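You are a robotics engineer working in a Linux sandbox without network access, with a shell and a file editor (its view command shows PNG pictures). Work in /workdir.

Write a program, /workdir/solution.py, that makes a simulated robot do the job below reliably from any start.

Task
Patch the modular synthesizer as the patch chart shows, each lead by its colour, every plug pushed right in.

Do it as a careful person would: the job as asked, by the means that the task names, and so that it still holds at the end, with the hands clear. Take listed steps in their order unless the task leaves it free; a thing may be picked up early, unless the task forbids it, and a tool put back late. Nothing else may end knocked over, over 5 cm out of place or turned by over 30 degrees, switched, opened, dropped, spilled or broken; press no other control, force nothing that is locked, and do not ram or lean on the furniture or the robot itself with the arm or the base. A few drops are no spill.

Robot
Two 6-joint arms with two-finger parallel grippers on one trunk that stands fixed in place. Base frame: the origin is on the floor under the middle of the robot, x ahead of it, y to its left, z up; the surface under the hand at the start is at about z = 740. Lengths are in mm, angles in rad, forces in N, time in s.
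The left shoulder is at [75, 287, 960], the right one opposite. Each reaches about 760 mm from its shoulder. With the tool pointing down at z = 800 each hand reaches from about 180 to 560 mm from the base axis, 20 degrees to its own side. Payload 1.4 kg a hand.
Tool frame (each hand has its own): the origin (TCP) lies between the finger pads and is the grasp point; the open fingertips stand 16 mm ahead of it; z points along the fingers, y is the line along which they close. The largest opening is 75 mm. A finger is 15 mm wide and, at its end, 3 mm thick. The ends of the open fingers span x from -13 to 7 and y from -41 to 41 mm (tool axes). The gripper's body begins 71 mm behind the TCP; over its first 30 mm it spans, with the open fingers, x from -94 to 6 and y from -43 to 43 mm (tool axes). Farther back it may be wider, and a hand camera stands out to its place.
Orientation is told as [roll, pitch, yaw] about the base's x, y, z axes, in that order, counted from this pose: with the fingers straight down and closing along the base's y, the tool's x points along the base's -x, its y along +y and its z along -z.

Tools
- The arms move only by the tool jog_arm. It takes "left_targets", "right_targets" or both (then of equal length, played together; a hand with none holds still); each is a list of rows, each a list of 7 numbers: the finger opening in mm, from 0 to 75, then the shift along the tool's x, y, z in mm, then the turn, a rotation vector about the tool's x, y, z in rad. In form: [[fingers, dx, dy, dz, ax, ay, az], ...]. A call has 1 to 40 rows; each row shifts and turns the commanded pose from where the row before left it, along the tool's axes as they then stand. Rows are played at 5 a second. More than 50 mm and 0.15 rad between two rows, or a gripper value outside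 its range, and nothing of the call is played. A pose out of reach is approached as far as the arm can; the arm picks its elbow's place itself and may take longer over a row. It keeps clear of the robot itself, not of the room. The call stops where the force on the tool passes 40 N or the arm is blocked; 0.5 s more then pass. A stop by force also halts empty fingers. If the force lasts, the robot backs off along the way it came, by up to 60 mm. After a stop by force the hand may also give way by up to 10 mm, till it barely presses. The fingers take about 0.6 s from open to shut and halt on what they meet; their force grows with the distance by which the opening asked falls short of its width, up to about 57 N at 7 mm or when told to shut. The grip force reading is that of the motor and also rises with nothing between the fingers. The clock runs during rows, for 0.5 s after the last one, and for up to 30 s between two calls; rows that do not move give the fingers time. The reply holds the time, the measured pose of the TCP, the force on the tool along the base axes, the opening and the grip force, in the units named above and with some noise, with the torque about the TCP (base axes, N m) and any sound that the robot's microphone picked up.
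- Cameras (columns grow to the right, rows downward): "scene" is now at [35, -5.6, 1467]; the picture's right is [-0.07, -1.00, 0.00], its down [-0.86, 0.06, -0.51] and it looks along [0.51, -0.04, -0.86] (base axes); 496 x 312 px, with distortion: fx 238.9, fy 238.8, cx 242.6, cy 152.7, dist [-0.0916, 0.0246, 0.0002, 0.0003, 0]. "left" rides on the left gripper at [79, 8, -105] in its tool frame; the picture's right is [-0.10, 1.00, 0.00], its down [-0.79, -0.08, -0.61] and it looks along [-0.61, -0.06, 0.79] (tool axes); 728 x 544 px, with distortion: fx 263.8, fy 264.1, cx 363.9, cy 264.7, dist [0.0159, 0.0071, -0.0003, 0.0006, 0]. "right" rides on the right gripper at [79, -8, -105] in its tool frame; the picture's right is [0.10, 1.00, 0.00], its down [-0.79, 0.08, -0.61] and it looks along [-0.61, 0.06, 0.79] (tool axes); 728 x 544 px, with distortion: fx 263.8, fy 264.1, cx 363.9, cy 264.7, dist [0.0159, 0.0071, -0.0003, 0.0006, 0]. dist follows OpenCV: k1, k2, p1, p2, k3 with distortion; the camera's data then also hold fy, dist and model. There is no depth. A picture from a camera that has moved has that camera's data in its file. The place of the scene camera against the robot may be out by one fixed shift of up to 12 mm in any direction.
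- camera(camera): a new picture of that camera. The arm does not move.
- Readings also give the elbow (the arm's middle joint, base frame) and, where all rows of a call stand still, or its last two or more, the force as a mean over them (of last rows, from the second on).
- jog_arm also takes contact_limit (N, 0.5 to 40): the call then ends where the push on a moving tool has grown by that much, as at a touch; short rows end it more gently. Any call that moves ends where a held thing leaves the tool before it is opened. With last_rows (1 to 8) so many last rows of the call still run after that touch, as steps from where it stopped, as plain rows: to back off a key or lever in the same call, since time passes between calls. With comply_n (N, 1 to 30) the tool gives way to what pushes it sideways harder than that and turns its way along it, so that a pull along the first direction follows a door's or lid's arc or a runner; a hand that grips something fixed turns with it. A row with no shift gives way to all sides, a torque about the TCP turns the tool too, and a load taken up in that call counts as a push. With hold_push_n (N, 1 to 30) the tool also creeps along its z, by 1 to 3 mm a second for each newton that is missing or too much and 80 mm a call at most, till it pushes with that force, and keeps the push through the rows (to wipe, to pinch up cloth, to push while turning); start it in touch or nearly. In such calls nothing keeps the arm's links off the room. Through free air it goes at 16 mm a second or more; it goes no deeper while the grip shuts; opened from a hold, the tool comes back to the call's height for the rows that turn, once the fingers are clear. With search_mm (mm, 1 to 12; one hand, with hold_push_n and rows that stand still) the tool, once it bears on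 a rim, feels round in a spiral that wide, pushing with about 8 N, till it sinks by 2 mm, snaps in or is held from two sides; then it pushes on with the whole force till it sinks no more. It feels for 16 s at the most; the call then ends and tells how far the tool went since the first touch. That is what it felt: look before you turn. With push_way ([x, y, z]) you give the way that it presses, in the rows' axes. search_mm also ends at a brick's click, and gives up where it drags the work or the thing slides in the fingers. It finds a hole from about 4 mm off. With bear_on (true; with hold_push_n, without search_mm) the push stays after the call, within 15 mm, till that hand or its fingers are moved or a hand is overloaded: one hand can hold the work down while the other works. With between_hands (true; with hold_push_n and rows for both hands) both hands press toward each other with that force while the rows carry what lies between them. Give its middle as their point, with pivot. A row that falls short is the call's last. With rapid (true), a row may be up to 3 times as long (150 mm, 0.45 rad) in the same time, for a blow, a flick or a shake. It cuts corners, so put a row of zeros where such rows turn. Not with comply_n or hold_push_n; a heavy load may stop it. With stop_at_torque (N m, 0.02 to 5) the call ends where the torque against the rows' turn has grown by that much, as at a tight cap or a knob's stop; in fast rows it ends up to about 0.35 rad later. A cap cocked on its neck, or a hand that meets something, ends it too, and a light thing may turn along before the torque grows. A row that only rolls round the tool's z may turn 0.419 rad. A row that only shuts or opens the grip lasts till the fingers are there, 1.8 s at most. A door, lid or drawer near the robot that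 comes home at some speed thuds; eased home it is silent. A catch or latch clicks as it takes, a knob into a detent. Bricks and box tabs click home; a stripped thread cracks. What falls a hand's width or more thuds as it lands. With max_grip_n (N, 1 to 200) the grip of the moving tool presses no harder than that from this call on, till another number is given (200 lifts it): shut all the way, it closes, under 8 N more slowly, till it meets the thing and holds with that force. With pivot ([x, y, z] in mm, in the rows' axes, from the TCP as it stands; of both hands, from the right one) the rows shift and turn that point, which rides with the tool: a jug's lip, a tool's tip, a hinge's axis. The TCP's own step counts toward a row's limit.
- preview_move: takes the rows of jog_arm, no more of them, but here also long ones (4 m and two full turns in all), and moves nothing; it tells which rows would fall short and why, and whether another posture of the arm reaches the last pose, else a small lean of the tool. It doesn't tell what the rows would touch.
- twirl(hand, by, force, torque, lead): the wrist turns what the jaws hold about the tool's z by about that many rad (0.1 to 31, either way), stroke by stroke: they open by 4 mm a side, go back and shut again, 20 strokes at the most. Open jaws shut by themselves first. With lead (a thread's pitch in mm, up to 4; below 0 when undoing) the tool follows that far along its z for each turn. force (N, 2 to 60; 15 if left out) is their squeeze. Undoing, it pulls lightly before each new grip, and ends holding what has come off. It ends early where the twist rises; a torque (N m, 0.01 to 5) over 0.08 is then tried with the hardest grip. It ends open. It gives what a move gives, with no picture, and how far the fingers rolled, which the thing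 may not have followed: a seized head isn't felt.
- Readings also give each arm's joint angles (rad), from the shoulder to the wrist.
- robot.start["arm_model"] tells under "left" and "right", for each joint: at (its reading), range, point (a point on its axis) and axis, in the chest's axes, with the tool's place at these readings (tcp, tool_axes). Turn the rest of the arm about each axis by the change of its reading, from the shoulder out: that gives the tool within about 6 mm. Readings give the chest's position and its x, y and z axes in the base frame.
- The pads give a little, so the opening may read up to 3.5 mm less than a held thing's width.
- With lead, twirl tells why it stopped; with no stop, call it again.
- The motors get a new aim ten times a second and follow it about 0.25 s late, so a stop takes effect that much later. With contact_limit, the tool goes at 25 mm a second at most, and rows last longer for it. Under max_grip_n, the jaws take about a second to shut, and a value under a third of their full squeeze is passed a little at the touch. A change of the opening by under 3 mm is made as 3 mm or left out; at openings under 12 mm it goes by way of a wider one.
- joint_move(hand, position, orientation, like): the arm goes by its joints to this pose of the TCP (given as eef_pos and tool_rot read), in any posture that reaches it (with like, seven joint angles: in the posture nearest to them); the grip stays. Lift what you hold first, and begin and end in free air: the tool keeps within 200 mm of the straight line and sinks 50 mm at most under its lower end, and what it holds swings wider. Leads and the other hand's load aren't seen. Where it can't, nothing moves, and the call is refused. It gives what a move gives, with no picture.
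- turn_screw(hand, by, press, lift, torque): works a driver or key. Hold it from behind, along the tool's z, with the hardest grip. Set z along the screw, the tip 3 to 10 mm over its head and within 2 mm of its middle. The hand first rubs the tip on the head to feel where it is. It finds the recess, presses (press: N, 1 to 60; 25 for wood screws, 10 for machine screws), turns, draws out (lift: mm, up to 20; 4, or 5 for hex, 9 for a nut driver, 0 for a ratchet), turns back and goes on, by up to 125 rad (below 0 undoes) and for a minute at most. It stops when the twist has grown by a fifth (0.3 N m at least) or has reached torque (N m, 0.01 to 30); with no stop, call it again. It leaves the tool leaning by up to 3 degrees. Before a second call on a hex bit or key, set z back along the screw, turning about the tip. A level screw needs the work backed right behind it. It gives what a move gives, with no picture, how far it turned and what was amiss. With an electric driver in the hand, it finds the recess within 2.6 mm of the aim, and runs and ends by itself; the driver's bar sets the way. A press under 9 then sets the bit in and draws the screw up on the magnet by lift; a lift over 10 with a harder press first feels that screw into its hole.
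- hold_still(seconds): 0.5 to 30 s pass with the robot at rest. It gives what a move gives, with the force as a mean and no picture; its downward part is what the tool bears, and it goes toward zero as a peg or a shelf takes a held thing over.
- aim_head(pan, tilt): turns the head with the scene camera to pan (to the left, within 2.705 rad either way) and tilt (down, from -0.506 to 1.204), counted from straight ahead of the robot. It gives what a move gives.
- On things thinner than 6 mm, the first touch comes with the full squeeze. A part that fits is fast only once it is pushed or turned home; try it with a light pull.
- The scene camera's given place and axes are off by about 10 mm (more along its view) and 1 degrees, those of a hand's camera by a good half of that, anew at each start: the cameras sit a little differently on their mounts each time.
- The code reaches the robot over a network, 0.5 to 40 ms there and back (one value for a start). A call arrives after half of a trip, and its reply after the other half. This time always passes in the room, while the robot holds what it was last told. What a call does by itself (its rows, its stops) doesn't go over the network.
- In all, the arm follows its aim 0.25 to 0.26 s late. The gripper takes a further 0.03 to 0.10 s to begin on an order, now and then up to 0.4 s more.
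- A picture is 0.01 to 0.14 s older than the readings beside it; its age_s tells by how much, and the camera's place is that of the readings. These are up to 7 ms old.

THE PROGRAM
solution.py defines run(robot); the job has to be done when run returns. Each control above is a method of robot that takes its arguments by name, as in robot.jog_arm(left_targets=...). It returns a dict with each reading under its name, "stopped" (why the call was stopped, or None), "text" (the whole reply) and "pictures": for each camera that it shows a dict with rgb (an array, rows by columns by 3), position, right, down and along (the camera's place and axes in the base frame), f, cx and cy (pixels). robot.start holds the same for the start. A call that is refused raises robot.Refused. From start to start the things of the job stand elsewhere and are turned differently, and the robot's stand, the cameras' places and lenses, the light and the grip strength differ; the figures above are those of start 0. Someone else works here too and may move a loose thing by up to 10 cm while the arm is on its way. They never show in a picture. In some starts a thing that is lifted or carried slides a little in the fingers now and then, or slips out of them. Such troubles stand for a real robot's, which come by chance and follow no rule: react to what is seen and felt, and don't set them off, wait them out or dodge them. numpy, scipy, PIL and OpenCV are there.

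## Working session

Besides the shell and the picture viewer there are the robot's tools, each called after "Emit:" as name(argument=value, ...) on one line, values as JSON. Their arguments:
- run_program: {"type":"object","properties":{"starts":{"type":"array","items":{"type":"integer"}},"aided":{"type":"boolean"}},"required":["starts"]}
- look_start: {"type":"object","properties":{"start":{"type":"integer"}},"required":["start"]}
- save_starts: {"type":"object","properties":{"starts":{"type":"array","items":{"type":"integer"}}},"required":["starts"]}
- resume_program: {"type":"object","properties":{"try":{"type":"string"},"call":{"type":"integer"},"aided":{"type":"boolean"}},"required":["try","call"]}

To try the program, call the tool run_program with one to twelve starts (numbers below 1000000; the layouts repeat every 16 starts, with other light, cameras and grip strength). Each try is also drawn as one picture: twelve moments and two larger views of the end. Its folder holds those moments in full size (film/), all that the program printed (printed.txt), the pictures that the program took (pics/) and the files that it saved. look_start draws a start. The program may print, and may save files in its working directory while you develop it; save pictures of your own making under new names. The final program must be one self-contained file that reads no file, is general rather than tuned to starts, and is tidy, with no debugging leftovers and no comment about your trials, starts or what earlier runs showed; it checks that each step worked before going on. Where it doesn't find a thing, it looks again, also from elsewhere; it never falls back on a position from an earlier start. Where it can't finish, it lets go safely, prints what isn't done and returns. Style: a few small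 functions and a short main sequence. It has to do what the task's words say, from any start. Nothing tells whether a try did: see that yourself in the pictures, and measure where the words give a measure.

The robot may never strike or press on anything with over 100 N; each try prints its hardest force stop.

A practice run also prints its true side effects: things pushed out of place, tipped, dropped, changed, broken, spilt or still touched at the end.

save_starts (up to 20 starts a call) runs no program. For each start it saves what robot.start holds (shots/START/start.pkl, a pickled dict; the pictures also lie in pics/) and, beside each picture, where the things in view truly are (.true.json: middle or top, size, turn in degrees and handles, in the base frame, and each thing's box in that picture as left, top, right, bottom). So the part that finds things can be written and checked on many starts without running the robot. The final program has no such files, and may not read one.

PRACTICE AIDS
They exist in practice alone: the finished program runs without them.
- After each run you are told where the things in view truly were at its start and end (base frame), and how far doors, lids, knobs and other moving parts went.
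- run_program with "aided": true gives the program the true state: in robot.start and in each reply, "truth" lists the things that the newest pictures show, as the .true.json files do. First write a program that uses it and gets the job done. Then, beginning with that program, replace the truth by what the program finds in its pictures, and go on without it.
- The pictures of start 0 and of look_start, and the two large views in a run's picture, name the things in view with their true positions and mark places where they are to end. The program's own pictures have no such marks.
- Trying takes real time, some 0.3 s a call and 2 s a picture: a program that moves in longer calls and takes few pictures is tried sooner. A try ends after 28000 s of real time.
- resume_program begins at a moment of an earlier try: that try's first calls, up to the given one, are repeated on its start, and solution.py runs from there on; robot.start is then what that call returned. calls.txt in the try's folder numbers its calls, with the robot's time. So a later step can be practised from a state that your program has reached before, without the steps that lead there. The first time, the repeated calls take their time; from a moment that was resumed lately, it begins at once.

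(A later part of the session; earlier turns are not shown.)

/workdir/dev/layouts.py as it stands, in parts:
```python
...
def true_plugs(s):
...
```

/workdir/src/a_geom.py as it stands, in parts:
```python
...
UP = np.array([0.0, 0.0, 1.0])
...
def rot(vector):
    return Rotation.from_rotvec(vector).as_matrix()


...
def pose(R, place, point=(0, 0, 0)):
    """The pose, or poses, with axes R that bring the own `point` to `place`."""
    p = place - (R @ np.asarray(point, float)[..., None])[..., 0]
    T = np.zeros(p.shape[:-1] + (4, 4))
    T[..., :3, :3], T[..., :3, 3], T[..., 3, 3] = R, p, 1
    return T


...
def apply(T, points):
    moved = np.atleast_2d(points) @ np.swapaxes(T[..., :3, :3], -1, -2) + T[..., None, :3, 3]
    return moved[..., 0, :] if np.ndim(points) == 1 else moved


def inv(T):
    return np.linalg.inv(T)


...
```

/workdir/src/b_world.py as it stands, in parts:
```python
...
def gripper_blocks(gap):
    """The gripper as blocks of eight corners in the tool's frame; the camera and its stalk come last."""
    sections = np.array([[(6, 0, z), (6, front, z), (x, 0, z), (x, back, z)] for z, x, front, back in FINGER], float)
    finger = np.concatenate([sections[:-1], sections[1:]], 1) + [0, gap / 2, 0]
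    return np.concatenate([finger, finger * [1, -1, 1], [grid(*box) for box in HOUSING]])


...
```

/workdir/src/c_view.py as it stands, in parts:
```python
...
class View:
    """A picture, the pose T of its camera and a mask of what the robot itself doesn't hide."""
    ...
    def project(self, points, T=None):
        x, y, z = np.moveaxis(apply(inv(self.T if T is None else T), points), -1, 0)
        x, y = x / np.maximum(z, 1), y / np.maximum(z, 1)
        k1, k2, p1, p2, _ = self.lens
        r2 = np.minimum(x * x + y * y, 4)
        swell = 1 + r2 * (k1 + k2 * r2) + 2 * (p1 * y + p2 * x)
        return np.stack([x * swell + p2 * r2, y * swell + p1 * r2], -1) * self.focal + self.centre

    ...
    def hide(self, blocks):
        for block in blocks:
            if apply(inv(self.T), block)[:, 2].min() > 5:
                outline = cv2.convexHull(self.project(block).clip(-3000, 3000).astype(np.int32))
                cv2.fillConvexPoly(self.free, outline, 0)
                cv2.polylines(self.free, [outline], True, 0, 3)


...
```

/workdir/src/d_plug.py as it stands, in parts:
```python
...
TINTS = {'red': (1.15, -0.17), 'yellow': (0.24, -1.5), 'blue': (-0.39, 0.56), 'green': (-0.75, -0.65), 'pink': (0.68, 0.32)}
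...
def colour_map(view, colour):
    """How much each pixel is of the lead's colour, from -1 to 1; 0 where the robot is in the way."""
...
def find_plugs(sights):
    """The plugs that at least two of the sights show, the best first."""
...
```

```bash
cd /workdir && cat src/a_geom.py src/b_world.py src/c_view.py
```

```text
"""Patch the modular synthesizer as its patch chart shows.

Everything is reckoned in the panel's frame: origin in the middle of the panel's top, x toward the knobs,
y to the left, z up. Lengths are in mm.
"""
import cv2
import numpy as np
from scipy.spatial.transform import Rotation

DOWN = np.diag([-1.0, 1.0, -1.0])
UP = np.array([0.0, 0.0, 1.0])


# ---------------------------------------------------------------- geometry

def unit(v):
    return v / (np.linalg.norm(v, axis=-1, keepdims=True) + 1e-12)


def rot(vector):
    return Rotation.from_rotvec(vector).as_matrix()


def rotvec(R):
    return Rotation.from_matrix(R).as_rotvec()


def euler(axes, *angles):
    return Rotation.from_euler(axes, np.stack(np.broadcast_arrays(*angles), -1)).as_matrix()


def pose(R, place, point=(0, 0, 0)):
    """The pose, or poses, with axes R that bring the own `point` to `place`."""
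    p = place - (R @ np.asarray(point, float)[..., None])[..., 0]
    T = np.zeros(p.shape[:-1] + (4, 4))
    T[..., :3, :3], T[..., :3, 3], T[..., 3, 3] = R, p, 1
    return T


def shifted(T, by):
    return pose(T[..., :3, :3], T[..., :3, 3] + by)


def nudged(T, d):
    return pose(rot(d[:3]) @ T[:3, :3], T[:3, 3] + d[3:])


def between(A, B):
    """The turn and the shift that lead from pose A to pose B."""
    return np.r_[rotvec(B[:3, :3] @ A[:3, :3].T), B[:3, 3] - A[:3, 3]]


def apply(T, points):
    moved = np.atleast_2d(points) @ np.swapaxes(T[..., :3, :3], -1, -2) + T[..., None, :3, 3]
    return moved[..., 0, :] if np.ndim(points) == 1 else moved


def inv(T):
    return np.linalg.inv(T)


def leaning(heading, lean):
    """Tool axes with the fingers leaning from straight down toward `heading`, the camera behind them."""
    return euler('ZY', np.radians(heading), -np.radians(lean)) @ DOWN


def grid(*axes):
    return np.stack(np.meshgrid(*axes, indexing='ij'), -1).reshape(-1, len(axes)).astype(float)


class Linkage:
    """Closed-form kinematics of one arm, in the base frame."""
    UPPER, FORE, BEND, WRIST, TCP = 264.0, 252.25, 0.2402, 74.1, np.array([44.0, 0.0, 166.3])
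    LOW = np.array([-2.0, -1.3, 0.58, -1.44, 0.15, -1.98])
    HIGH = np.array([2.0, 1.95, 2.75, 1.44, 2.99, 1.98])

    def __init__(self, side):
        self.foot = np.array([60.1, 300.0 * side, 960.0])

    def reach_out(self, q):
        """The elbow, the forearm's end and the wrist's centre."""
        fore = q[..., 1] + q[..., 2] - self.BEND
        angles = np.stack([q[..., 1], fore, fore + self.BEND + q[..., 3]], -1)
        lengths = np.array([self.UPPER, self.FORE, self.WRIST])
        out, up = 20 + np.cumsum(lengths * np.sin(angles), -1), np.cumsum(lengths * np.cos(angles), -1)
        return self.foot + np.stack([out * np.cos(q[..., :1]), out * np.sin(q[..., :1]), up], -1)

    def fk(self, q):
        R = euler('ZYX', q[..., 0], q[..., 1:4].sum(-1) - np.pi, np.pi / 2 - q[..., 4]) @ leaning(-np.degrees(q[..., 5]), 0)
        return pose(R, self.reach_out(q)[..., 2, :], -self.TCP)

    def ik(self, T):
        w = apply(T, -self.TCP) - self.foot
        q1 = np.arctan2(w[..., 1], w[..., 0])
        pitch, side, roll = Rotation.from_matrix(euler('ZY', -q1, 0) @ T[..., :3, :3] @ DOWN).as_euler('YXZ').T
        out = np.hypot(w[..., 0], w[..., 1]) - 20 + self.WRIST * np.sin(pitch)
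        up = w[..., 2] + self.WRIST * np.cos(pitch)
        cos = (out ** 2 + up ** 2 - self.UPPER ** 2 - self.FORE ** 2) / (2 * self.UPPER * self.FORE)
        bend = np.arccos(np.clip(cos, -1, 1)) - np.maximum(cos - 1, 0)
        q2 = np.arctan2(out, up) - np.arctan2(self.FORE * np.sin(bend), self.UPPER + self.FORE * np.cos(bend))
        q3 = bend + self.BEND
        return np.stack([q1, q2, q3, pitch + np.pi - q2 - q3, np.pi / 2 - side, -roll], -1)

    def slack(self, q):
        """How far the joints are from their nearest limit; below 0 the pose is out of reach."""
        return np.minimum(q - self.LOW, self.HIGH - q).min(-1)

    def slopes(self, q, point):
        """How the tool's `point` moves with each joint."""
        return (apply(self.fk(q + 1e-5 * np.eye(6)), point) - apply(self.fk(q), point)).T / 1e-5


def tool_reading(reply, hand):
    return pose(euler('xyz', *reply[hand + '_tool_rot']) @ DOWN, np.array(reply[hand + '_eef_pos']))


# ---------------------------------------------------------------- the synthesizer, the plugs and the gripper

PANEL_HEIGHT, TABLE, HALF_DEPTH = 786.0, -46.0, 64.25
JACKS = np.array([(x, 160 - 80 * module + y, 0.0) for module in range(5)
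                  for x, y in ((-39.25, 20), (-39.25, -20), (-1.25, 0))])
RADIUS, SLEEVE, PIN = 5.5, 13.0, 27.0    # a plug's radius; from its sleeve's middle to the sleeve's end and the pin's tip
HOLD = np.array([0.0, 0.0, 12.0])        # where a plug is gripped, in the tool's frame
BEHIND = 4.0                             # how far that is behind the sleeve's middle

# Obstacles are boxes, from their lowest to their highest corner: table, case, knobs, chart.
FIXTURES = [((-2000, -2000, -500), (2000, 2000, TABLE)), ((-68, -215, -99), (68, 215, 2)),
            ((24, -190, -99), (44, 190, 16)), ((200, -250, -99), (400, 250, 300))]

# Sections through a finger: z, x of its back, thickness at the front and at the back.
FINGER = [(16, -8, 3, 3), (-10, -30, 8, 9), (-38, -60, 19, 27), (-50, -95, 23, 33), (-70, -95, 23, 33)]
HOUSING = [((-94, 6), (-50, 50), (-88, -70)), ((-79, -9), (-35, 35), (-200, -88)),
           ((-9, 73), (-12, 12), (-128, -116)), ((73, 97), (-22, 22), (-128, -102))]


def gripper_blocks(gap):
    """The gripper as blocks of eight corners in the tool's frame; the camera and its stalk come last."""
    sections = np.array([[(6, 0, z), (6, front, z), (x, 0, z), (x, back, z)] for z, x, front, back in FINGER], float)
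    finger = np.concatenate([sections[:-1], sections[1:]], 1) + [0, gap / 2, 0]
    return np.concatenate([finger, finger * [1, -1, 1], [grid(*box) for box in HOUSING]])


def gripper_points(gap):
    u = grid(*[np.linspace(0, 1, 4)] * 3)[:, None]
    weights = np.where(grid(*[(0, 1)] * 3), u, 1 - u).prod(-1)
    return (weights @ gripper_blocks(gap)).reshape(-1, 3)


def distance(points, boxes):
    """How far the points are outside the nearest box."""
    x, y, z = np.moveaxis(points, -1, 0)
    nearest = np.inf
    for (x0, y0, z0), (x1, y1, z1) in boxes:
        across = np.maximum(np.maximum(x0 - x, x - x1), np.maximum(y0 - y, y - y1))
        nearest = np.minimum(nearest, np.maximum(across, np.maximum(z0 - z, z - z1)))
    return nearest


def clearance(T, gap, boxes):
    """The room that the gripper has at the poses T. Its fingertips may touch."""
    points = gripper_points(gap)
    return (distance(apply(T, points), boxes) + np.clip(points[:, 2] - 6, 0, None)).min(-1)


# ---------------------------------------------------------------- pictures and the panel in them

def camera_pose(picture):
    u, _, vt = np.linalg.svd(np.array([picture['right'], picture['down'], picture['along']]).T)
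    return pose(u @ vt, np.array(picture['position']))


class View:
    """A picture, the pose T of its camera and a mask of what the robot itself doesn't hide."""

    def __init__(self, picture, T):
        self.T, self.lens = T, picture['dist']
        self.focal, self.centre = np.array([picture['f'], picture['fy']]), np.array([picture['cx'], picture['cy']])
        self.image = cv2.GaussianBlur(picture['rgb'].astype(np.float32), (0, 0), 0.7)
        self.log = np.log(self.image + 8)
        self.free = np.ones(self.image.shape[:2], np.float32)

    def project(self, points, T=None):
        x, y, z = np.moveaxis(apply(inv(self.T if T is None else T), points), -1, 0)
        x, y = x / np.maximum(z, 1), y / np.maximum(z, 1)
        k1, k2, p1, p2, _ = self.lens
        r2 = np.minimum(x * x + y * y, 4)
        swell = 1 + r2 * (k1 + k2 * r2) + 2 * (p1 * y + p2 * x)
        return np.stack([x * swell + p2 * r2, y * swell + p1 * r2], -1) * self.focal + self.centre

    def slopes(self, points, T):
        """Where the points are seen, and how that changes as the camera turns and shifts."""
        at = self.project(points, T)
        return at, np.stack([self.project(points, nudged(T, d)) - at for d in 1e-4 * np.eye(6)], -1) / 1e-4

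    def hide(self, blocks):
        for block in blocks:
            if apply(inv(self.T), block)[:, 2].min() > 5:
                outline = cv2.convexHull(self.project(block).clip(-3000, 3000).astype(np.int32))
                cv2.fillConvexPoly(self.free, outline, 0)
                cv2.polylines(self.free, [outline], True, 0, 3)


def sample(image, pixels):
    values = cv2.remap(image, pixels.reshape(-1, *pixels.shape[-2:]).astype(np.float32), None, cv2.INTER_LINEAR)
    return values.reshape(pixels.shape[:-1] + image.shape[2:])


def find_panel(view):
    """The panel's pose in the base frame by its pattern of light and dark modules, and how well that fits."""
    cell, cheek, modules = 4.0, (70, 45, 30), [(170, 155, 140), (150, 150, 155), (60, 75, 105), (55, 55, 60)]
    pattern = np.full((40, 108, 3), cheek, np.float32)
    pattern[36:] = 150, 115, 70
    for i, shade in enumerate((0, 2, 1, 3, 0)):
        pattern[4:36, 4 + 20 * i:24 + 20 * i] = modules[shade]
    ground = grid(np.arange(100, 850, cell), np.arange(-800, 800, cell), [0]).reshape(-1, 400, 3)
    best = (-1, None)
    for yaw in np.radians(np.arange(-75, 76, 2.5)):
        frame = pose(rot(yaw * UP), PANEL_HEIGHT * UP)
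        above = sample(view.log, view.project(apply(frame, ground)))
        _, fit, _, (col, row) = cv2.minMaxLoc(cv2.matchTemplate(above, np.log(pattern + 8), cv2.TM_CCOEFF_NORMED))
        if fit > best[0]:
            best = fit, pose(frame[:3, :3], apply(frame, ground[row, col] + cell * np.array([19.5, 53.5, 0])))
    return best


def panel_edges():
    """Points on the panel's edges, the way to their brighter side and the colour channel that shows it."""
    rows = [(x, y, 0, 0, side, 0, 0) for y, side in ((120, 1), (40, -1), (-40, 1), (-120, -1)) for x in range(-61, 62, 5)]
    for y in grid((160, 0, -160), range(-35, 36, 5)).sum(1):
        rows += [(-HALF_DEPTH, y, -1.5, 1, 0, 0, 2), (HALF_DEPTH, y, 0, -1, 0, 0, 2)]
    rows = np.array(rows)
    return rows[:, :3], rows[:, 3:6], rows[:, 6].astype(int)


EDGE_AT, EDGE_SIDE, EDGE_CHANNEL = panel_edges()


def edge_profiles(view, T, reach):
    """The rise in brightness across each edge point, by half pixels; how the points move; which are in view."""
    at, slopes = view.slopes(EDGE_AT, T)
    along = unit(view.project(EDGE_AT + np.cross(EDGE_SIDE, 0.5 * UP), T) - at)
    across = along[:, ::-1] * [-1, 1]
    across *= np.sign(((view.project(EDGE_AT + 0.5 * EDGE_SIDE, T) - at) * across).sum(1, keepdims=True))
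    line = at[:, None] + np.arange(-reach - 2, reach + 2.1, 0.5)[:, None] * across[:, None]
    profile = sum(sample(view.log, line + k * along[:, None]) for k in (-1.5, 0, 1.5)) / 3
    light = np.exp(profile[np.arange(len(at)), :, EDGE_CHANNEL])
    rise = 2 * (light[:, 6:-2] - light[:, 2:-6]) / (light[:, 8:] + light[:, :-8])
    seen = (sample(view.free, line) > 0.9) & (apply(inv(T), EDGE_AT)[:, 2:] > 30)
    seen = seen[:, 8:] & seen[:, :-8]
    return rise * seen, np.einsum('ij,ijk->ik', across, slopes), seen[:, 2 * reach]


def hole_centres(view, T):
    """The jacks whose holes show, and the holes' pixels."""
    offsets = grid(np.linspace(-4, 4, 33), np.linspace(-4, 4, 33), [0])
    radius = np.linalg.norm(offsets, axis=1)
    pixels = view.project(JACKS[:, None] + offsets, T)
    light = sample(view.image, pixels).max(-1)
    rim, dark = np.percentile(light[:, radius > 3], 25, axis=1), light[:, radius < 2.5].min(1)
    size = np.linalg.svd(pixels[:, [32, -33]] - pixels[:, :1], compute_uv=False)[:, 1]
    shows = (sample(view.free, pixels) > 0.9).all(1) & (dark < 0.7 * rim) & (rim - dark > 8) & (size > 3.5)
    weight = (np.clip((dark + rim)[:, None] / 2 - light, 0, None) * (radius < 3.8))[shows, :, None]
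    return JACKS[shows], (pixels[shows] * weight).sum(1) / weight.sum(1)


def climb(score, spread, rounds, count):
    """The offset from zero with the best score, by ever narrower random draws."""
    draw = np.random.default_rng(0)
    mean, cov = np.zeros(len(spread)), np.diag(np.square(spread))
    for step in range(rounds):
        tries = draw.multivariate_normal(mean, cov, count)
        best = tries[np.argsort(-score(tries, step))[:count // 12]]
        mean, cov = best.mean(0), 1.25 * np.cov(best.T) + 0.1 * cov
    return mean


def fit_camera(view, spread):
    """The camera's pose by the panel's edges and holes and its covariance, or None if the panel isn't there."""
    rise, slopes, _ = edge_profiles(view, view.T, 70)
    maps = [cv2.GaussianBlur(np.clip(rise - 0.08, 0, 0.3), (0, 1), blur) for blur in np.geomspace(20, 3, 12)]

    def score(tries, step):
        return maps[step][np.arange(len(rise)), np.clip(np.rint(2 * tries @ slopes.T).astype(int) + 140, 0, 280)].sum(1)

    T = nudged(view.T, climb(score, spread, 12, 800))
    for reach in (8, 5, 4, 3, 2, 2):
        rise, slopes, seen = edge_profiles(view, T, reach + 1)
        peak = np.argmax(rise[:, 2:-2], 1) + 2
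        a, b, c = (rise[np.arange(len(peak)), peak + i] for i in (-1, 0, 1))
        edge = (b > 0.15) & (b >= a) & (b >= c) & (a > 0) & (c > 0)
        jacks, holes = hole_centres(view, T) if reach <= 3 else (JACKS[:0], np.zeros((0, 2)))
        at, hole_slopes = view.slopes(jacks, T)
        A = np.vstack([slopes[edge], hole_slopes.reshape(-1, 6)])
        off = np.r_[((peak + 0.5 * (a - c) / np.minimum(a - 2 * b + c, -1e-6)) / 2 - reach - 1)[edge], (holes - at).ravel()]
        worth, d = np.r_[np.ones(edge.sum()), np.full(holes.size, 8)], np.zeros(6)
        for _ in range(5):
            weight = worth / (1 + ((off - A @ d) / (0.25 * reach)) ** 2) ** 2
            firmness = A.T @ (A * weight[:, None]) + np.diag(spread ** -2.0)
            d = np.linalg.solve(firmness, A.T @ (weight * off) - between(view.T, T) / spread ** 2)
        T = nudged(T, d)
    fits = (np.abs(off - A @ d) < 0.8)[:edge.sum()].sum()
    view.fit = fits, seen.sum(), len(jacks)
    return (T, inv(firmness)) if fits > max(40, 0.6 * seen.sum()) else None
```

```bash
cd /workdir && cat src/d_plug.py src/e_arm.py dev/dbg.py dev/x1.py dev/lib.py dev/layouts.py dev/build.sh
```

```text
# ---------------------------------------------------------------- plugs in the pictures

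# Colours as (log red/green, log blue/green): the leads, and the wood, panel and wall behind them.
TINTS = {'red': (1.15, -0.17), 'yellow': (0.24, -1.5), 'blue': (-0.39, 0.56), 'green': (-0.75, -0.65), 'pink': (0.68, 0.32)}
BACKDROPS = [(0.22, -0.33), (0.08, -0.08), (-0.15, 0.25), (0.38, 0.1), (0.55, -0.35)]


def colour_map(view, colour):
    """How much each pixel is of the lead's colour, from -1 to 1; 0 where the robot is in the way."""
    tint = view.log[..., ::2] - view.log[..., 1:2]
    share = np.ones_like(view.free)
    for other in BACKDROPS + [t for name, t in TINTS.items() if name != colour]:
        way = np.float32(TINTS[colour]) - np.float32(other)
        share = np.minimum(share, (tint - np.float32(other)) @ (way / (way @ way)))
    return np.clip((share - 0.45) / 0.3, -1, 1) * view.free


def outline_probes():
    """Points in and around a plug's outline: along it, across it, toward its rim; the sign; the part."""
    sides = [(s, side * t, 0, sign, 0) for s in (-11, -7, -3, 1, 5, 9, 11.5) for side in (-1, 1)
             for t, sign in ((4.2, 1), (6.8, -1))]
    end = [(s, t, np.sqrt(30 - t * t), sign, 1) for t in (-3.2, 0, 3.2) for s, sign in ((11.7, 1), (14.3, -1), (8, 1), (18, -1))]
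    tail = [(s, 0, 0, 1, 2) for s in (-13, -15, -18, -21, -24, -27)] + [(s, t, 0, -1, 2) for s in (-17, -21, -25) for t in (-5.6, 5.6)]
    rows = np.array(sides + end + tail)
    return rows[:, :3], rows[:, 3], rows[:, 4]


PROBES, PROBE_SIGNS, PROBE_PARTS = outline_probes()


def probe(view, colours, middles, axes):
    """How well each probe agrees with the picture, for plugs with these middles and axes (toward the pin)."""
    ray = middles - view.T[:3, 3]
    across = unit(np.cross(axes, ray))
    rim = np.cross(across, axes) * -np.sign((axes * ray).sum(-1, keepdims=True))
    return sample(colours, view.project(middles[:, None] + PROBES @ np.stack([axes, across, rim], 1))) * PROBE_SIGNS


def plug_frame(axis):
    """Axes with z along the plug and x as far upward as can be."""
    y = unit(np.cross(axis, UP + [1e-3, 0, 0]))
    return np.stack([np.cross(y, axis), y, axis], -1)


class Plug:
    def __init__(self, middle, axis, score=0.0):
        self.middle, self.axis, self.score = middle, axis, score

    def moved(self, T):
        return Plug(apply(T, self.middle), T[:3, :3] @ self.axis, self.score)

    def along(self, mm):
        return self.middle + np.multiply.outer(mm, self.axis)

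    def refit(self, sights, spread=(3, 3, 3, 0.25, 0.25), pull=0.002):
        """The plug near this one that fits the sights, pairs of a view and its colour map, best."""
        frame = plug_frame(self.axis)

        def vary(d):
            return self.middle + d[:, :3], unit(self.axis + d[:, 3:] @ frame[:, :2].T)

        def score(d, _):
            middles, axes = vary(d)
            sunk = np.maximum(4.5 - distance(middles, FIXTURES[:2]) + 0 * np.abs(axes[:, 2]), 0)
            fit = sum(probe(*sight, middles, axes).mean(1) for sight in sights)
            return fit - 0.05 * sunk - pull * ((d / spread) ** 2).sum(1)

        middles, axes = vary(climb(score, spread, 9, 360)[None])
        agree = np.array([probe(*sight, middles, axes)[0] for sight in sights])
        best_two = np.sort([agree[:, PROBE_PARTS == part].mean(1) for part in range(3)])[:, -2:]
        plug = Plug(middles[0], axes[0], best_two.mean(1).min())
        plug.parts = best_two.mean(1)
        return plug


def find_plugs(sights):
    """The plugs that at least two of the sights show, the best first."""
    space = grid(np.arange(-340, 196, 4), np.arange(-440, 440, 4), np.arange(TABLE + RADIUS, 40, 5))
    widths = []
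    for view, colours in sights:
        thick = cv2.distanceTransform((colours > 0).astype(np.uint8), cv2.DIST_L2, 5)
        depth = (space - view.T[:3, 3]) @ view.T[:3, 2]
        radius = sample(thick, view.project(space).reshape(-1, 220, 2)).ravel() * depth / view.focal[0]
        widths.append(np.minimum(radius, 3 * RADIUS - 1.5 * radius))
    width = np.sort(widths, 0)[-2] * (distance(space, FIXTURES[:2]) > 2)
    space, width = space[width > 3.2], width[width > 3.2]
    ways = unit(np.random.default_rng(0).normal(size=(1500, 3)) * [1, 1, 0.7])
    plugs = []
    for _ in range(10):
        if not len(space):
            break
        spot = space[np.argmax(width)]
        middles = spot + ways * np.resize([-10, -5, 0, 5, 10], (len(ways), 1))
        best = np.argmax(sum(probe(*sight, middles, ways).mean(1) for sight in sights))
        fits = [Plug(middles[best], sign * ways[best]).refit(sights) for sign in (1, -1)]
        plug = max(fits, key=lambda fit: fit.score)
        if all(np.linalg.norm(plug.middle - other.middle) > 8 for other in plugs):
            plugs.append(plug)
        near = np.linalg.norm(space[:, None] - np.vstack([spot, plug.along([-16, -8, 0, 8])]), axis=-1).min(1) < 11
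        space, width = space[~near], width[~near]
    return sorted(plugs, key=lambda plug: -plug.score)


# ---------------------------------------------------------------- the arms

class Arm:
    """One arm. From its camera's pictures of the panel it learns its own errors: the offsets of its six joints,
    the turn and shift of its camera on the mount, and the turn and shift of the panel."""
    DOUBT = np.r_[0.015, 0.02, 0.025, 0.04, 0.04, 0.04, [0.012] * 3, [4] * 3, 0.03, 15, 15, 4]
    FRICTION = np.array([3, 13, 7, 7, 4, 4]) / 1000    # how far the joints trail their aim, rad
    STIFFNESS = np.array([80, 80, 80, 10, 10, 10]) * 1000    # N mm / rad

    def __init__(self, robot, hand):
        self.robot, self.hand, self.side = robot, hand, 1 if hand == 'left' else -1
        self.linkage = Linkage(self.side)
        self.reply, self.gap, self.other = robot.start, 75, None
        self.joints = self.aim = self.linkage.ik(tool_reading(self.reply, hand))
        self.given_mount = inv(tool_reading(self.reply, hand)) @ camera_pose(self.reply['pictures'][hand])
        self.given_panel = pose(np.eye(3), PANEL_HEIGHT * UP)
        self.errors, self.cov, self.sag = np.zeros(16), np.diag(self.DOUBT ** 2), np.zeros(6)

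    def panel(self, errors=None):
        errors = self.errors if errors is None else errors
        return self.given_panel @ pose(rot(errors[12] * UP), errors[13:])

    def mount(self, errors=None):
        errors = self.errors if errors is None else errors
        return self.given_mount @ pose(rot(errors[6:9]), errors[9:12])

    def tool(self, joints=None, errors=None):
        errors = self.errors if errors is None else errors
        return inv(self.panel(errors)) @ self.linkage.fk((self.joints if joints is None else joints) + errors[:6])

    def solve(self, T):
        return self.linkage.ik(self.panel() @ T) - self.errors[:6]

    def slack(self, T):
        return self.linkage.slack(self.solve(T))

    def width(self):
        return self.reply[self.hand + '_finger_gap']

    def bones(self, joints):
        """Points along the forearm and the wrist."""
        ends = apply(inv(self.panel()), self.linkage.reach_out(joints + self.errors[:6]))
        return np.array([[1, 0, 0], [.75, .25, 0], [.5, .5, 0], [.25, .75, 0], [0, 1, 0], [0, .5, .5], [0, 0, 1]]) @ ends

    def blocks(self, joints=None):
        joints = self.joints if joints is None else joints
        return np.concatenate([apply(self.tool(joints), gripper_blocks(self.width()).reshape(-1, 3)).reshape(-1, 8, 3),
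                               self.bones(joints)[:, None] + grid(*[(-40, 40)] * 3)])

    def boxes(self, joints=None):
        """The arm as obstacles to the other one."""
        blocks = self.blocks(joints)
        return list(zip(blocks.min(1), blocks.max(1)))

    def learn(self, residual, noise):
        """A Kalman step that brings residual(errors) toward zero."""
        errors = self.errors
        for _ in range(3):
            off = residual(errors)
            slopes = np.stack([off - residual(errors + d) for d in 1e-5 * np.eye(16)], 1) / 1e-5
            gain = self.cov @ slopes.T @ inv(slopes @ self.cov @ slopes.T + noise)
            errors = self.errors + gain @ (off + slopes @ (errors - self.errors))
        self.errors, self.cov = errors, self.cov - gain @ slopes @ self.cov

    def look(self, learn=True):
        """A view from the hand's camera, placed by the panel where that shows."""
        picture = self.robot.camera(camera=self.hand)['pictures'][self.hand]
        self.joints = self.linkage.ik(camera_pose(picture) @ inv(self.given_mount))

        def camera(errors):
            return self.tool(None, errors) @ self.mount(errors)

        view = View(picture, camera(self.errors))
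        view.hide(np.concatenate([self.blocks()[:10], self.other.blocks()]))
        slopes = np.stack([between(view.T, camera(self.errors + d)) for d in 1e-5 * np.eye(16)], 1) / 1e-5
        wobble = np.diag(np.repeat([0.004, 0.8], 3) ** 2)
        doubt = slopes @ self.cov @ slopes.T + wobble
        fit = fit_camera(view, 1.5 * np.sqrt(np.diag(doubt)))
        view.placed = False
        if fit:
            off = between(view.T, fit[0])
            view.off, view.chi = off, off @ inv(doubt + fit[1]) @ off
            view.placed = view.chi < 60
        if view.placed:
            view.T = fit[0]
            if learn:
                self.learn(lambda errors: between(camera(errors), view.T), fit[1] + wobble)
        return view

    def play(self, path, gap=None):
        """Send the aim along a path of joint angles, a row to each. True if nothing stopped it."""
        self.gap = self.gap if gap is None else gap
        for first in range(0, len(path), 40):
            part = np.vstack([self.aim, path[first:first + 40]])
            poses = self.linkage.fk(part)
            steps = inv(poses[:-1]) @ poses[1:]
            rows = np.c_[np.full(len(steps), self.gap), steps[:, :3, 3], rotvec(steps[:, :3, :3])]
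            self.reply = self.robot.jog_arm(**{self.hand + '_targets': rows.tolist()})
            self.joints, self.aim = self.linkage.ik(tool_reading(self.reply, self.hand)), part[-1]
            if self.reply['stopped'] or 'out of reach' in self.reply['text']:
                self.aim = self.joints
                return False
        return True

    def grip(self, gap):
        return self.play([self.aim] * 5, gap)

    def sweep(self, corners, pace, gap=None):
        """Play a path through these joint angles at about `pace` mm a row, easing in and out."""
        corners = np.vstack([self.aim, np.clip(corners, self.linkage.LOW - 0.04, self.linkage.HIGH + 0.04)])
        cost = np.r_[0, np.cumsum(np.linalg.norm(np.diff(corners, axis=0) * [500, 500, 400, 350, 350, 300], axis=1))] + 1e-9
        t = np.linspace(0, 1, int(1.3 * cost[-1] / pace) + 3)[1:]
        at = cost[-1] * (0.5 * t + 0.5 * t * t * (3 - 2 * t))
        return self.play(np.stack([np.interp(at, cost, angles) for angles in corners.T], 1), gap)

    def line(self, goal, start=None):
        """Poses on the way to the goal: the grip goes straight while the joints turn the tool evenly."""
        start = self.tool() if start is None else start
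        turns = self.tool(np.linspace(self.solve(start), self.solve(goal), 25))[:, :3, :3]
        return pose(turns, np.linspace(apply(start, HOLD), apply(goal, HOLD), 25), HOLD)

    def travel(self, goal, boxes, room, pace=35, gap=None):
        """Go to the goal, rising on the way as far as it takes to keep `room` from the boxes."""
        way, lifts = self.line(goal), np.arange(0, 320, 10)
        clear = np.array([clearance(shifted(way, lift * UP), 40, boxes) >= room for lift in lifts])
        clear[-1] = True
        need = lifts[np.argmax(clear, 0)]
        need = np.minimum(np.maximum.accumulate(need), np.maximum.accumulate(need[::-1])[::-1])
        poses = np.concatenate([shifted(way[0], np.outer(np.linspace(0, need[0], 6), UP)),
                                shifted(way, np.outer(need, UP)),
                                shifted(way[-1], np.outer(np.linspace(need[-1], 0, 6), UP))])
        return self.sweep(self.solve(poses[1:]) + self.sag, pace, gap)

    def load(self, joints, point, force):
        """How far the aim must lie beyond the joints for the tool's `point` to press with this force."""
        return (self.panel()[:3, :3] @ force) @ self.linkage.slopes(joints, point) / self.STIFFNESS

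    def nudge(self, goal, pace=5, extra=0):
        """A short straight move with allowance for the joints' friction."""
        target, before = self.solve(goal), self.joints
        ahead = self.sag + self.FRICTION * np.clip((target - before) / 0.006, -1, 1)
        way = self.solve(self.line(goal)[4::5])
        return self.sweep(way + ahead + np.linspace(0.2, 1, 5)[:, None] * extra, pace)

    def settle(self, goal, point, tolerance, tries=6):
        """Bring the tool's `point` to within the tolerance of its place at the goal, in free air."""
        for _ in range(tries):
            if np.linalg.norm((apply(goal, point) - apply(self.tool(), point)) / tolerance) < 1:
                return True
            before = self.joints
            self.nudge(goal)
            lag, moved = self.aim - self.joints, self.joints - before
            self.sag = self.sag + 0.5 * (np.abs(moved) > 0.003) * (lag - self.FRICTION * np.sign(moved) - self.sag)
            self.sag = np.clip(self.sag, lag - 1.2 * self.FRICTION, lag + 1.2 * self.FRICTION)
        return False

    def park(self):
        """Fold the arm back, high and to its side."""
        return self.sweep([[0.9 * self.side, -0.25, 1.9, 1.2, np.pi / 2, 0]], 40, 75)

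    def viewpoint(self, target, boxes, turn=0, slant=25, far=280, roll=0):
        """The tool pose that shows the target above the fingertips: as near as can be to the wished slant from straight
        down, turn from the arm's own direction (toward its other side), distance and roll of the camera."""
        foot = apply(inv(self.panel()), self.linkage.foot)
        outward = np.degrees(np.arctan2(*(target - foot)[1::-1]))
        change = grid(range(-45, 46, 15), range(-30, 31, 10), range(-40, 121, 40))
        turns, slants, fars = (change + [turn, slant, far]).T
        R = leaning(outward - self.side * turns, slants - 15) @ rot(np.radians(roll) * np.array([-0.26, 0, 0.97]))
        poses = pose(R, target, self.mount()[:3, 3] + np.outer(fars, [-0.26, 0, 0.97]))
        cost = np.abs(change) @ [1, 1.5, 0.3] + 1000 * (self.slack(poses) < 0.05) + 2000 * (clearance(poses, 75, boxes) < 45)
        return poses[np.argmin(cost)]


# ================= dev only
import pickle, time, sys, os
np.set_printoptions(precision=1, suppress=True, linewidth=170)
LOG = []
TRUTH = {}
_look, _play = Arm.look, Arm.play
def look(self, *a, **k):
    cam = self.robot.camera; got = []
    class R:
        def camera(_, **kw): got.append(cam(**kw)); return got[0]
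    robot, self.robot = self.robot, R()
    try: v = _look(self, *a, **k)
    finally: self.robot = robot
    v.n = len(LOG); v.hand = self.hand
    if 'truth' in got[0]:
        TRUTH['now'] = got[0]['truth']
        for t in got[0]['truth']:
            if 'synth' in t['name']: TRUTH['synth'] = t
    p = got[0]['pictures'][self.hand]
    LOG.append(dict(hand=self.hand, pic={k: x for k, x in p.items() if k != 'rgb'}, jpg=cv2.imencode('.png', p['rgb'])[1], T=v.T, placed=v.placed, joints=self.joints, errors=self.errors,
                    tool=self.tool(), mount=self.mount(), panel=self.panel(), given_mount=self.given_mount, given_panel=self.given_panel, blocks=np.concatenate([self.blocks(), self.other.blocks()]), truth=got[0].get('truth'), gap=self.width(), time=got[0].get('time_s')))
    print(f'  look#{v.n} {self.hand} t={got[0].get("time_s")}', tuple(int(x) for x in v.fit), (v.off * np.repeat([57.3, 1], 3), round(v.chi)) if hasattr(v, 'off') else '', '' if v.placed else 'UNPLACED')
    return v
def play(self, *a, **k):
    ok = _play(self, *a, **k)
    if not ok: print('  STOP', self.hand, self.reply['time_s'], [l for l in self.reply['text'].split('\n') if 'reach' in l or 'stop' in l], self.joints * 100)
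    if 'heard' in self.reply['text']: print('  ', self.reply['time_s'], [l for l in self.reply['text'].split('\n') if 'heard' in l])
    return ok
Arm.look, Arm.play = look, play
_run = run
def run(robot):
    t0 = time.time()
    try: _run(robot)
    finally:
        pickle.dump(LOG, open('log.pkl', 'wb')); print('real s', round(time.time() - t0), 'cpu', round(time.process_time()))

def run(robot):
    arms = [Arm(robot, 'left'), Arm(robot, 'right')]
    arms[0].other, arms[1].other = arms[::-1]
    for arm in arms: arm.park()
    robot.aim_head(pan=0, tilt=0.95)
    pic = robot.camera(camera='scene')['pictures']['scene']
    fit, S = find_panel(View(pic, camera_pose(pic)))
    for arm in arms: arm.given_panel = S
    for arm in arms:
        for y, turn, slant, far, roll in [(40, 0, 30, 300, 0), (80, 30, 35, 260, 0), (100, -30, 30, 250, 0), (40, 0, 55, 230, 0), (80, 0, 15, 250, 60), (80, 0, 15, 250, -60), (-40, 10, 60, 260, 0), (120, -20, 50, 220, 0)]:
            T = arm.viewpoint(np.array([-20, y * arm.side, 0.]), FIXTURES, turn, slant, far, roll)
            arm.travel(T, FIXTURES, 60); arm.look()
        print(arm.errors[:9] * 1000, arm.errors[9:], arm.panel()[:3, 3], TRUTH.get('synth'))
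        for x, y, slant, far in [(-160, 120, 25, 340), (130, 60, 35, 330)]:
            T = arm.viewpoint(np.array([x, y * arm.side, TABLE]), FIXTURES, 0, slant, far)
            arm.travel(T, FIXTURES, 60); arm.look()
        arm.park()
import glob,pickle,sys,time,os,json
sys.path.insert(0,'/workdir/dev')
for f in sorted(glob.glob('/workdir/src/[a-y]_*.py')): exec(compile(open(f).read(),f,'exec'))
from mont import mont
np.set_printoptions(precision=2,suppress=True,linewidth=170)
PANELS=pickle.load(open('/workdir/dev/panels.pkl','rb'))
def true_plugs(s):
    out={}
    st,r,p=pickle.load(open(glob.glob(f'/workdir/runs/01[45]_start{s}/log.pkl')[0],'rb'))
    for t in st['truth']+p['truth']:
        if t['name'].endswith(' plug'):
            h=np.radians(t['yaw']+90); a=np.array([np.cos(h),np.sin(h),0]); c=np.array(t['centre'])+2*a; c[2]=745.5
            L=out.setdefault(t['name'].split()[0],[])
            if all(np.linalg.norm(c-x[0])>5 for x in L): L.append((c,a))
    if s==15: out['blue']=[(np.array([690,-185,745.5]),np.array([0,-1.,0]))]
    for k,L in out.items():
        if len(L)==1: c,a=L[0]; L.append((c+42*np.cross(a,UP),a))
    return out
#!/bin/bash
cd /workdir; cat src/[a-y]_*.py "$@" > solution.py
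```

```bash
cd /workdir && cat dev/mont.py && cat > dev/logs.py <<'E'
def load(run):
    L=pickle.load(open(f'/workdir/runs/{run}/log.pkl','rb'))
    return L
def view_of(e):
    p=dict(e['pic']); p['rgb']=cv2.imdecode(e['jpg'],-1)
    v=View(p,e['T']); b=e['blocks']; v.hide(np.concatenate([b[:10],b[len(b)//2:]])); v.rgb=p['rgb']; return v
def save(name,rgb): cv2.imwrite('/workdir/v/'+name,np.ascontiguousarray(rgb[...,::-1]))
E
cat > dev/m15.py <<'E'
exec(open('/workdir/dev/lib.py').read()); exec(open('/workdir/dev/logs.py').read())
L=load('016_start9')
ims=[view_of(L[i]).rgb for i in (8,18,9,19)]
save('a.png',np.vstack([np.hstack(ims[:2]),np.hstack(ims[2:])]))
print(L[8]['truth'][:3])
E
python3 dev/m15.py
```

```text
import sys,cv2,numpy as np
def mont(files,out,cols=3,scale=1.0,crop=None,label=True):
    ims=[]
    for f in files:
        a=cv2.imread(f) if isinstance(f,str) else f
        if crop: a=a[crop[1]:crop[3],crop[0]:crop[2]]
        a=cv2.resize(a,None,fx=scale,fy=scale,interpolation=cv2.INTER_CUBIC if scale>1 else cv2.INTER_AREA)
        if label and isinstance(f,str): cv2.putText(a,f.split('/')[-1],(3,14),0,0.5,(0,255,255),1)
        ims.append(a)
    H=max(a.shape[0] for a in ims);W=max(a.shape[1] for a in ims)
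    ims=[cv2.copyMakeBorder(a,0,H-a.shape[0],0,W-a.shape[1],0) for a in ims]
    while len(ims)%cols: ims.append(np.zeros_like(ims[0]))
    cv2.imwrite(out,np.vstack([np.hstack(ims[i:i+cols]) for i in range(0,len(ims),cols)]))
if __name__=='__main__':
    import argparse
    p=argparse.ArgumentParser();p.add_argument('files',nargs='+');p.add_argument('-o',default='/workdir/v/a.png');p.add_argument('-c',type=int,default=2);p.add_argument('-s',type=float,default=1);p.add_argument('--crop',type=int,nargs=4)
    a=p.parse_args();mont(a.files,a.o,a.c,a.s,a.crop)
[{'name': 'red patch lead', 'centre': [389.0, -62.0, 744.0], 'corners': [[393.0, -134.0, 747.0], [425.0, -129.0, 745.0], [391.0, -6.0, 742.0], [360.0, -11.0, 744.0]], 'top_z': 747.0}, {'name': 'red plug', 'centre': [431.0, -151.0, 745.0], 'size': [11.0, 11.0, 50.0], 'yaw': -164.0, 'tilt': 90, 'foot_top_z': [740.0, 751.0]}, {'name': 'red plug', 'centre': [399.0, -156.0, 746.0], 'size': [11.0, 11.0, 50.0], 'yaw': -163.0, 'tilt': 87, 'foot_top_z': [739.0, 753.0]}]
```

View /workdir/v/a.png

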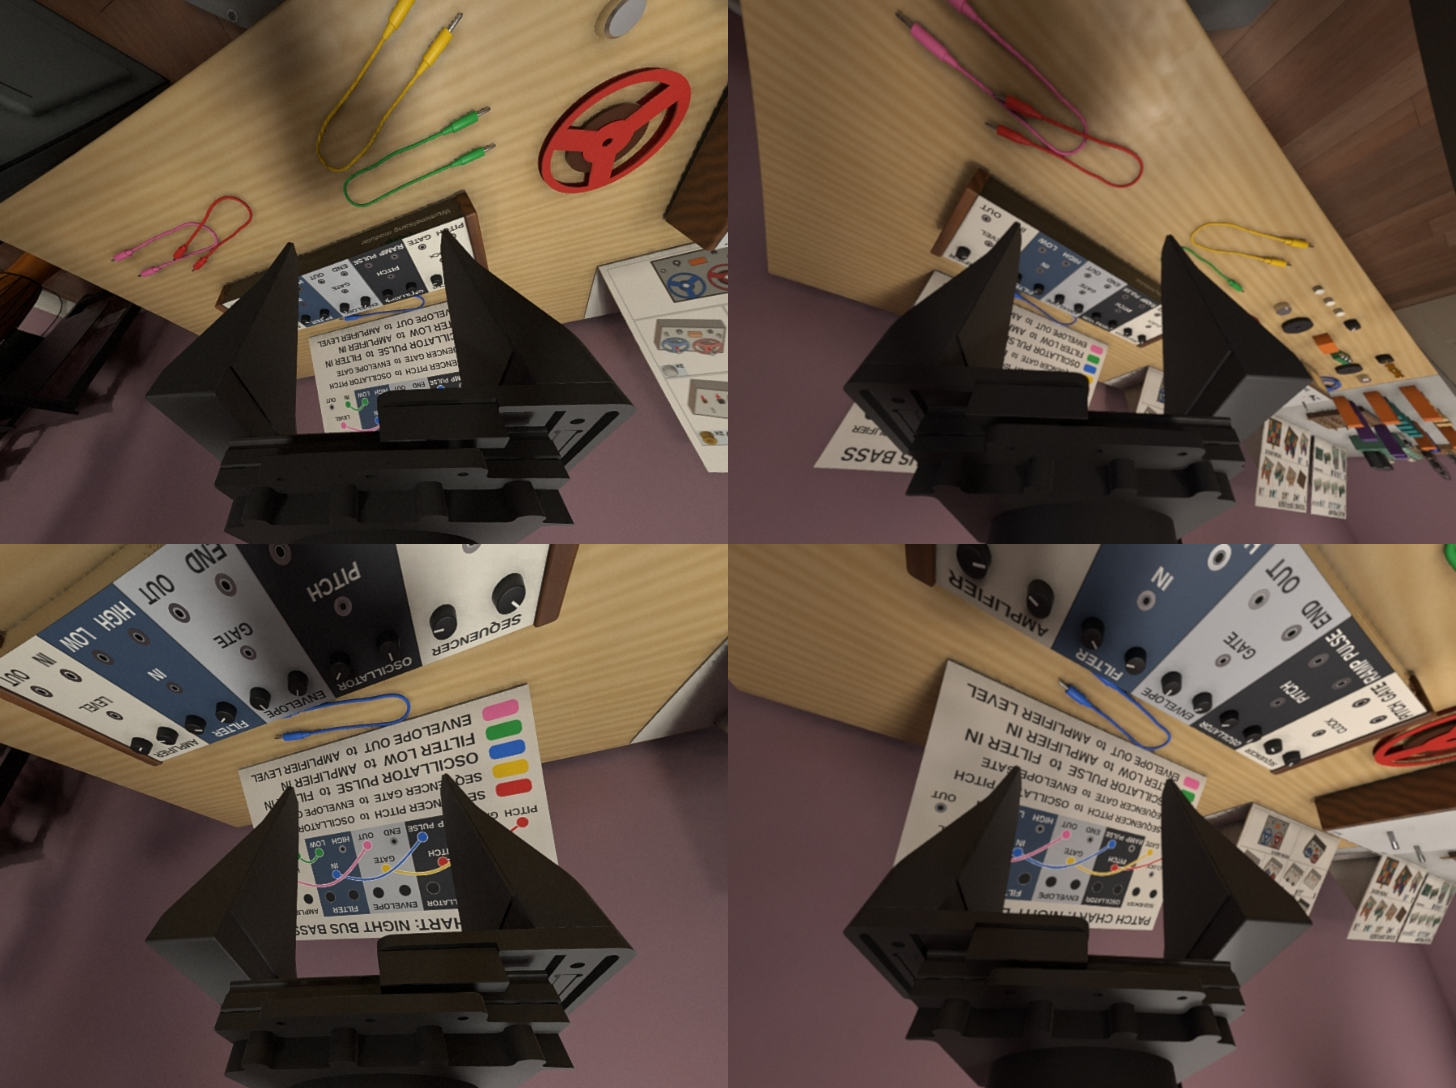

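View /workdir/start0/pics/000_scene.png

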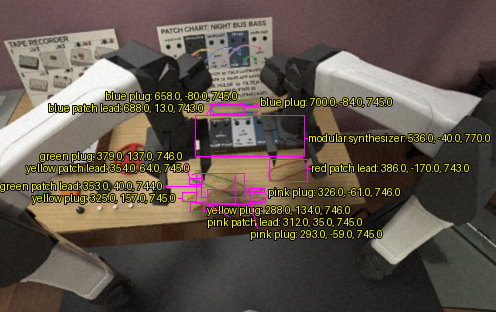

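```bash
cd /workdir && cat > dev/m16.py <<'E'
exec(open('/workdir/dev/lib.py').read()); exec(open('/workdir/dev/logs.py').read()); exec(open('/workdir/dev/layouts.py').read())
for s in (9,14):
    L=load(f'016_start{s}')
    views=[view_of(e) for e in L]
    syn=[t for e in L for t in e['truth'] if 'synth' in t['name']][0]; print(syn)
    P=pose(rot(np.radians(syn['yaw'])*UP),np.array([*syn['centre'][:2],786.]))
    tp=true_plugs(s)
    for colour in TINTS:
        t0=time.time()
        sights=[(v,colour_map(v,colour)) for v in [views[i] for i in (0,8,9,10,18,19)]]
        pl=find_plugs(sights)
        print(colour,round(time.time()-t0,1),[(apply(inv(P),c).round(0),(P[:3,:3].T@a).round(2)) for c,a in tp[colour]])
        for p in pl[:5]: print('    ',p.middle.round(1),p.axis,round(p.score,2),p.parts)
E
python3 dev/m16.py
```

```text
{'name': 'modular synthesizer', 'centre': [555.0, 56.0, 770.0], 'size': [430.0, 136.0, 61.0], 'yaw': -90.0, 'tilt': 0, 'foot_top_z': [740.0, 801.0]}
red 4.3 [(array([ 209., -123.,  -40.]), array([0.96, 0.28, 0.  ])), (array([ 214., -155.,  -40.]), array([0.96, 0.29, 0.  ]))]
     [-156.7 -208.8  -43.6] [ 0.3  -0.95 -0.07] 0.81 [0.91 0.81 1.  ]
     [ -7.3 374.3 -41.4] [ 0.44 -0.87 -0.22] 0.49 [0.49 0.57 0.51]
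     [-43.4 298.1 -10.6] [-0.13  0.91 -0.39] 0.39 [0.45 0.39 0.73]
     [-95.6 398.2 -38.3] [-0.39  0.89 -0.23] 0.38 [0.38 0.68 0.49]
     [-93.9 386.9 -33.5] [-0.62 -0.43  0.66] 0.33 [0.37 0.33 0.47]
yellow 1.6 [(array([-199., -268.,  -40.]), array([-0.89, -0.45,  0.  ])), (array([-219., -230.,  -40.]), array([-0.89, -0.45,  0.  ]))]
     [-226.4  216.5  -44.2] [-0.48  0.87  0.11] 0.9 [0.93 0.9  0.99]
     [-262.5  194.7  -41.6] [-0.48  0.64  0.6 ] 0.28 [0.49 0.28 0.8 ]
blue 3.2 [(array([ 66., 137., -40.]), array([ 0.97, -0.24,  0.  ])), (array([ 56.,  96., -40.]), array([ 0.97, -0.24,  0.  ]))]
     [203.3 191.7  13.2] [ 0.29  0.94 -0.17] 0.54 [0.6  0.54 0.54]
     [187.8 189.4  23.9] [-0.1   0.99  0.12] 0.51 [0.51 0.98 0.52]
     [135.9 -61.2 -42.2] [-0.51 -0.77  0.38] 0.48 [0.48 0.57 0.93]
     [182.2 168.3  26. ] [-0.22 -0.95  0.22] 0.45 [0.46 0.45 0.52]
     [187.8 174.3  23. ] [-0.84 -0.16  0.53] 0.44 [0.57 0.44 0.54]
green 3.1 [(array([-230., -155.,  -40.]), array([-1.  , -0.03,  0.  ])), (array([-232., -113.,  -40.]), array([-1.  , -0.03,  0.  ]))]
     [-153.9  226.5  -42.5] [-0.01  1.   -0.02] 0.81 [0.9  0.81 0.99]
     [-111.9  227.8  -42.8] [-0.    1.   -0.05] 0.78 [0.86 0.78 0.97]
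     [174.4 173.6   5.2] [-0.73 -0.08  0.68] 0.46 [0.46 0.48 0.72]
     [169.  167.3   9.5] [ 0.29  0.95 -0.09] 0.43 [0.43 0.48 0.57]
     [182.5 182.7  -1. ] [ 0.69 -0.58 -0.43] 0.41 [0.41 0.78 0.44]
pink 3.2 [(array([ 297., -148.,  -40.]), array([ 1.  , -0.02,  0.  ])), (array([ 296., -190.,  -40.]), array([ 1., -0.,  0.]))]
     [171.4 175.1 -18.2] [ 0.77  0.25 -0.59] 0.54 [0.78 0.54 0.85]
     [187.8 196.6 -31.2] [ 0.31  0.94 -0.14] 0.51 [0.63 0.94 0.51]
     [160.8 187.   -8.7] [ 0.14  0.99 -0.  ] 0.45 [0.59 0.95 0.45]
     [181.9 187.9 -26.5] [-0.16 -0.98  0.13] 0.44 [0.7  0.93 0.44]
     [170.9 190.5 -17. ] [-0.42  0.8   0.42] 0.4 [0.57 0.97 0.4 ]
{'name': 'modular synthesizer', 'centre': [487.0, 326.0, 770.0], 'size': [430.0, 136.0, 61.0], 'yaw': -40.0, 'tilt': 0, 'foot_top_z': [740.0, 801.0]}
red 3.1 [(array([ 257., -116.,  -40.]), array([ 0.82, -0.57,  0.  ])), (array([ 232., -150.,  -40.]), array([ 0.8, -0.6,  0. ]))]
     [ 33.  342.9 -40.1] [0.73 0.64 0.23] 0.49 [0.49 0.59 0.71]
     [ 45.5 378.2 -38.7] [0. 1. 0.] 0.47 [0.48 0.6  0.47]
     [-62.7 325.    6.7] [-0.7  -0.64  0.32] 0.38 [0.38 0.49 0.39]
     [-35.1 327.2 -30.9] [-0.95  0.13  0.27] 0.33 [0.46 0.33 0.72]
     [-44.  318.3  -8.3] [ 0.97 -0.12 -0.19] 0.33 [0.66 0.33 0.41]
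yellow 1.0 [(array([-112., -230.,  -40.]), array([-0.97, -0.24,  0.  ])), (array([-123., -189.,  -40.]), array([-0.97, -0.24,  0.  ]))]
     [-230.2  105.1  -42.6] [-0.29  0.95  0.1 ] 0.64 [0.64 0.82 0.9 ]
     [-189.7  116.1  -42.5] [-0.29  0.95  0.09] 0.63 [0.63 0.77 0.84]
blue 1.3 [(array([105., 163., -40.]), array([ 1.  , -0.02,  0.  ])), (array([105., 122., -40.]), array([ 1.  , -0.02,  0.  ]))]
     [176.  182.3  30.5] [ 0.96  0.12 -0.26] 0.32 [0.64 0.32 0.93]
     [183.5 190.8  29. ] [-0.63 -0.76  0.16] 0.3 [0.67 0.3  0.84]
     [152.1 173.1  37.2] [-0.69 -0.7   0.2 ] 0.26 [0.57 0.26 0.93]
green 3.1 [(array([-271.,  -76.,  -40.]), array([-0.98, -0.21,  0.  ])), (array([-283.,  -37.,  -40.]), array([-0.96, -0.28,  0.  ]))]
     [-78.3 266.1 -43.1] [-0.14  0.99 -0.06] 0.83 [0.83 0.86 0.98]
     [-38.8 278.2 -42.6] [-0.17  0.98 -0.1 ] 0.81 [0.82 0.94 0.81]
     [176.8 194.4  10.5] [ 0.37  0.92 -0.13] 0.43 [0.63 0.46 0.43]
     [187.4 197.1   7.3] [ 0.93 -0.1  -0.35] 0.42 [0.58 0.5  0.42]
     [165.2 185.3  14. ] [-0.45 -0.89  0.07] 0.39 [0.65 0.39 0.43]
pink 3.0 [(array([  53., -186.,  -40.]), array([ 0.94, -0.34,  0.  ])), (array([  39., -225.,  -40.]), array([ 0.94, -0.34,  0.  ]))]
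     [-223.9  -35.8  -42.8] [-0.31 -0.95 -0.08] 0.9 [0.91 0.9  0.96]
     [-184.2  -49.3  -41.9] [0.26 0.85 0.46] 0.74 [0.77 0.74 0.77]
     [215.4 227.3 -23.1] [ 0.35  0.93 -0.11] 0.54 [0.67 0.62 0.54]
     [170.9 197.9  -8.3] [ 0.42  0.9  -0.14] 0.43 [0.81 0.43 0.59]
     [196.9 213.5 -17. ] [-0.94 -0.11  0.32] 0.42 [0.76 0.42 0.56]
```

```bash
cd /workdir && cat > dev/m17.py <<'E'
exec(open('/workdir/dev/lib.py').read()); exec(open('/workdir/dev/logs.py').read())
ims=[]
for run in ('016_start9','016_start14'):
    L=load(run)
    for i in (8,18):
        e=L[i]; v=view_of(e); st=np.percentile([view_of(x).rgb for x in L[i-8:i+2]],80,axis=0).astype(np.uint8)
        v.T=e['mount']; k=4; x0,y0=260,200
        im=cv2.resize(cv2.convertScaleAbs(st[y0:y0+110,x0:x0+215],alpha=1.5),None,fx=k,fy=k,interpolation=cv2.INTER_CUBIC)
        for b in gripper_blocks(e['gap'])[[0,1,4,5]]:
            h=cv2.convexHull(((v.project(b)-[x0,y0]+0.5)*k).astype(np.int32)); cv2.polylines(im,[h],True,(0,255,0),1)
        ims.append(im); print(e['errors'][:9]*1000,e['errors'][9:])
save('a.png',np.vstack([np.hstack(ims[:2]),np.hstack(ims[2:])]))
E
python3 dev/m17.py
```

```text
[  3.97   4.05   7.01  -6.67  11.63 -30.84   5.22  -0.15  -2.7 ] [-0.89  0.55  5.9   0.01 -8.22 -7.84  1.85]
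[ -3.76   8.76  15.02  23.14 -15.03  -2.24  -5.89   1.62   2.86] [ -0.71   1.79   4.35   0.   -16.67  -4.92  -0.58]
[  5.15   1.75   6.32  -5.94   7.96 -69.89   1.65   3.77  -2.13] [ -2.44  -4.44   1.95  -0.   -14.    -1.33   2.  ]
[  2.07   4.96  26.77 -20.21  -0.46 -64.28  -8.58   4.08  -5.9 ] [  1.65  -4.19   4.38  -0.01 -13.31  -1.77  -1.23]
```

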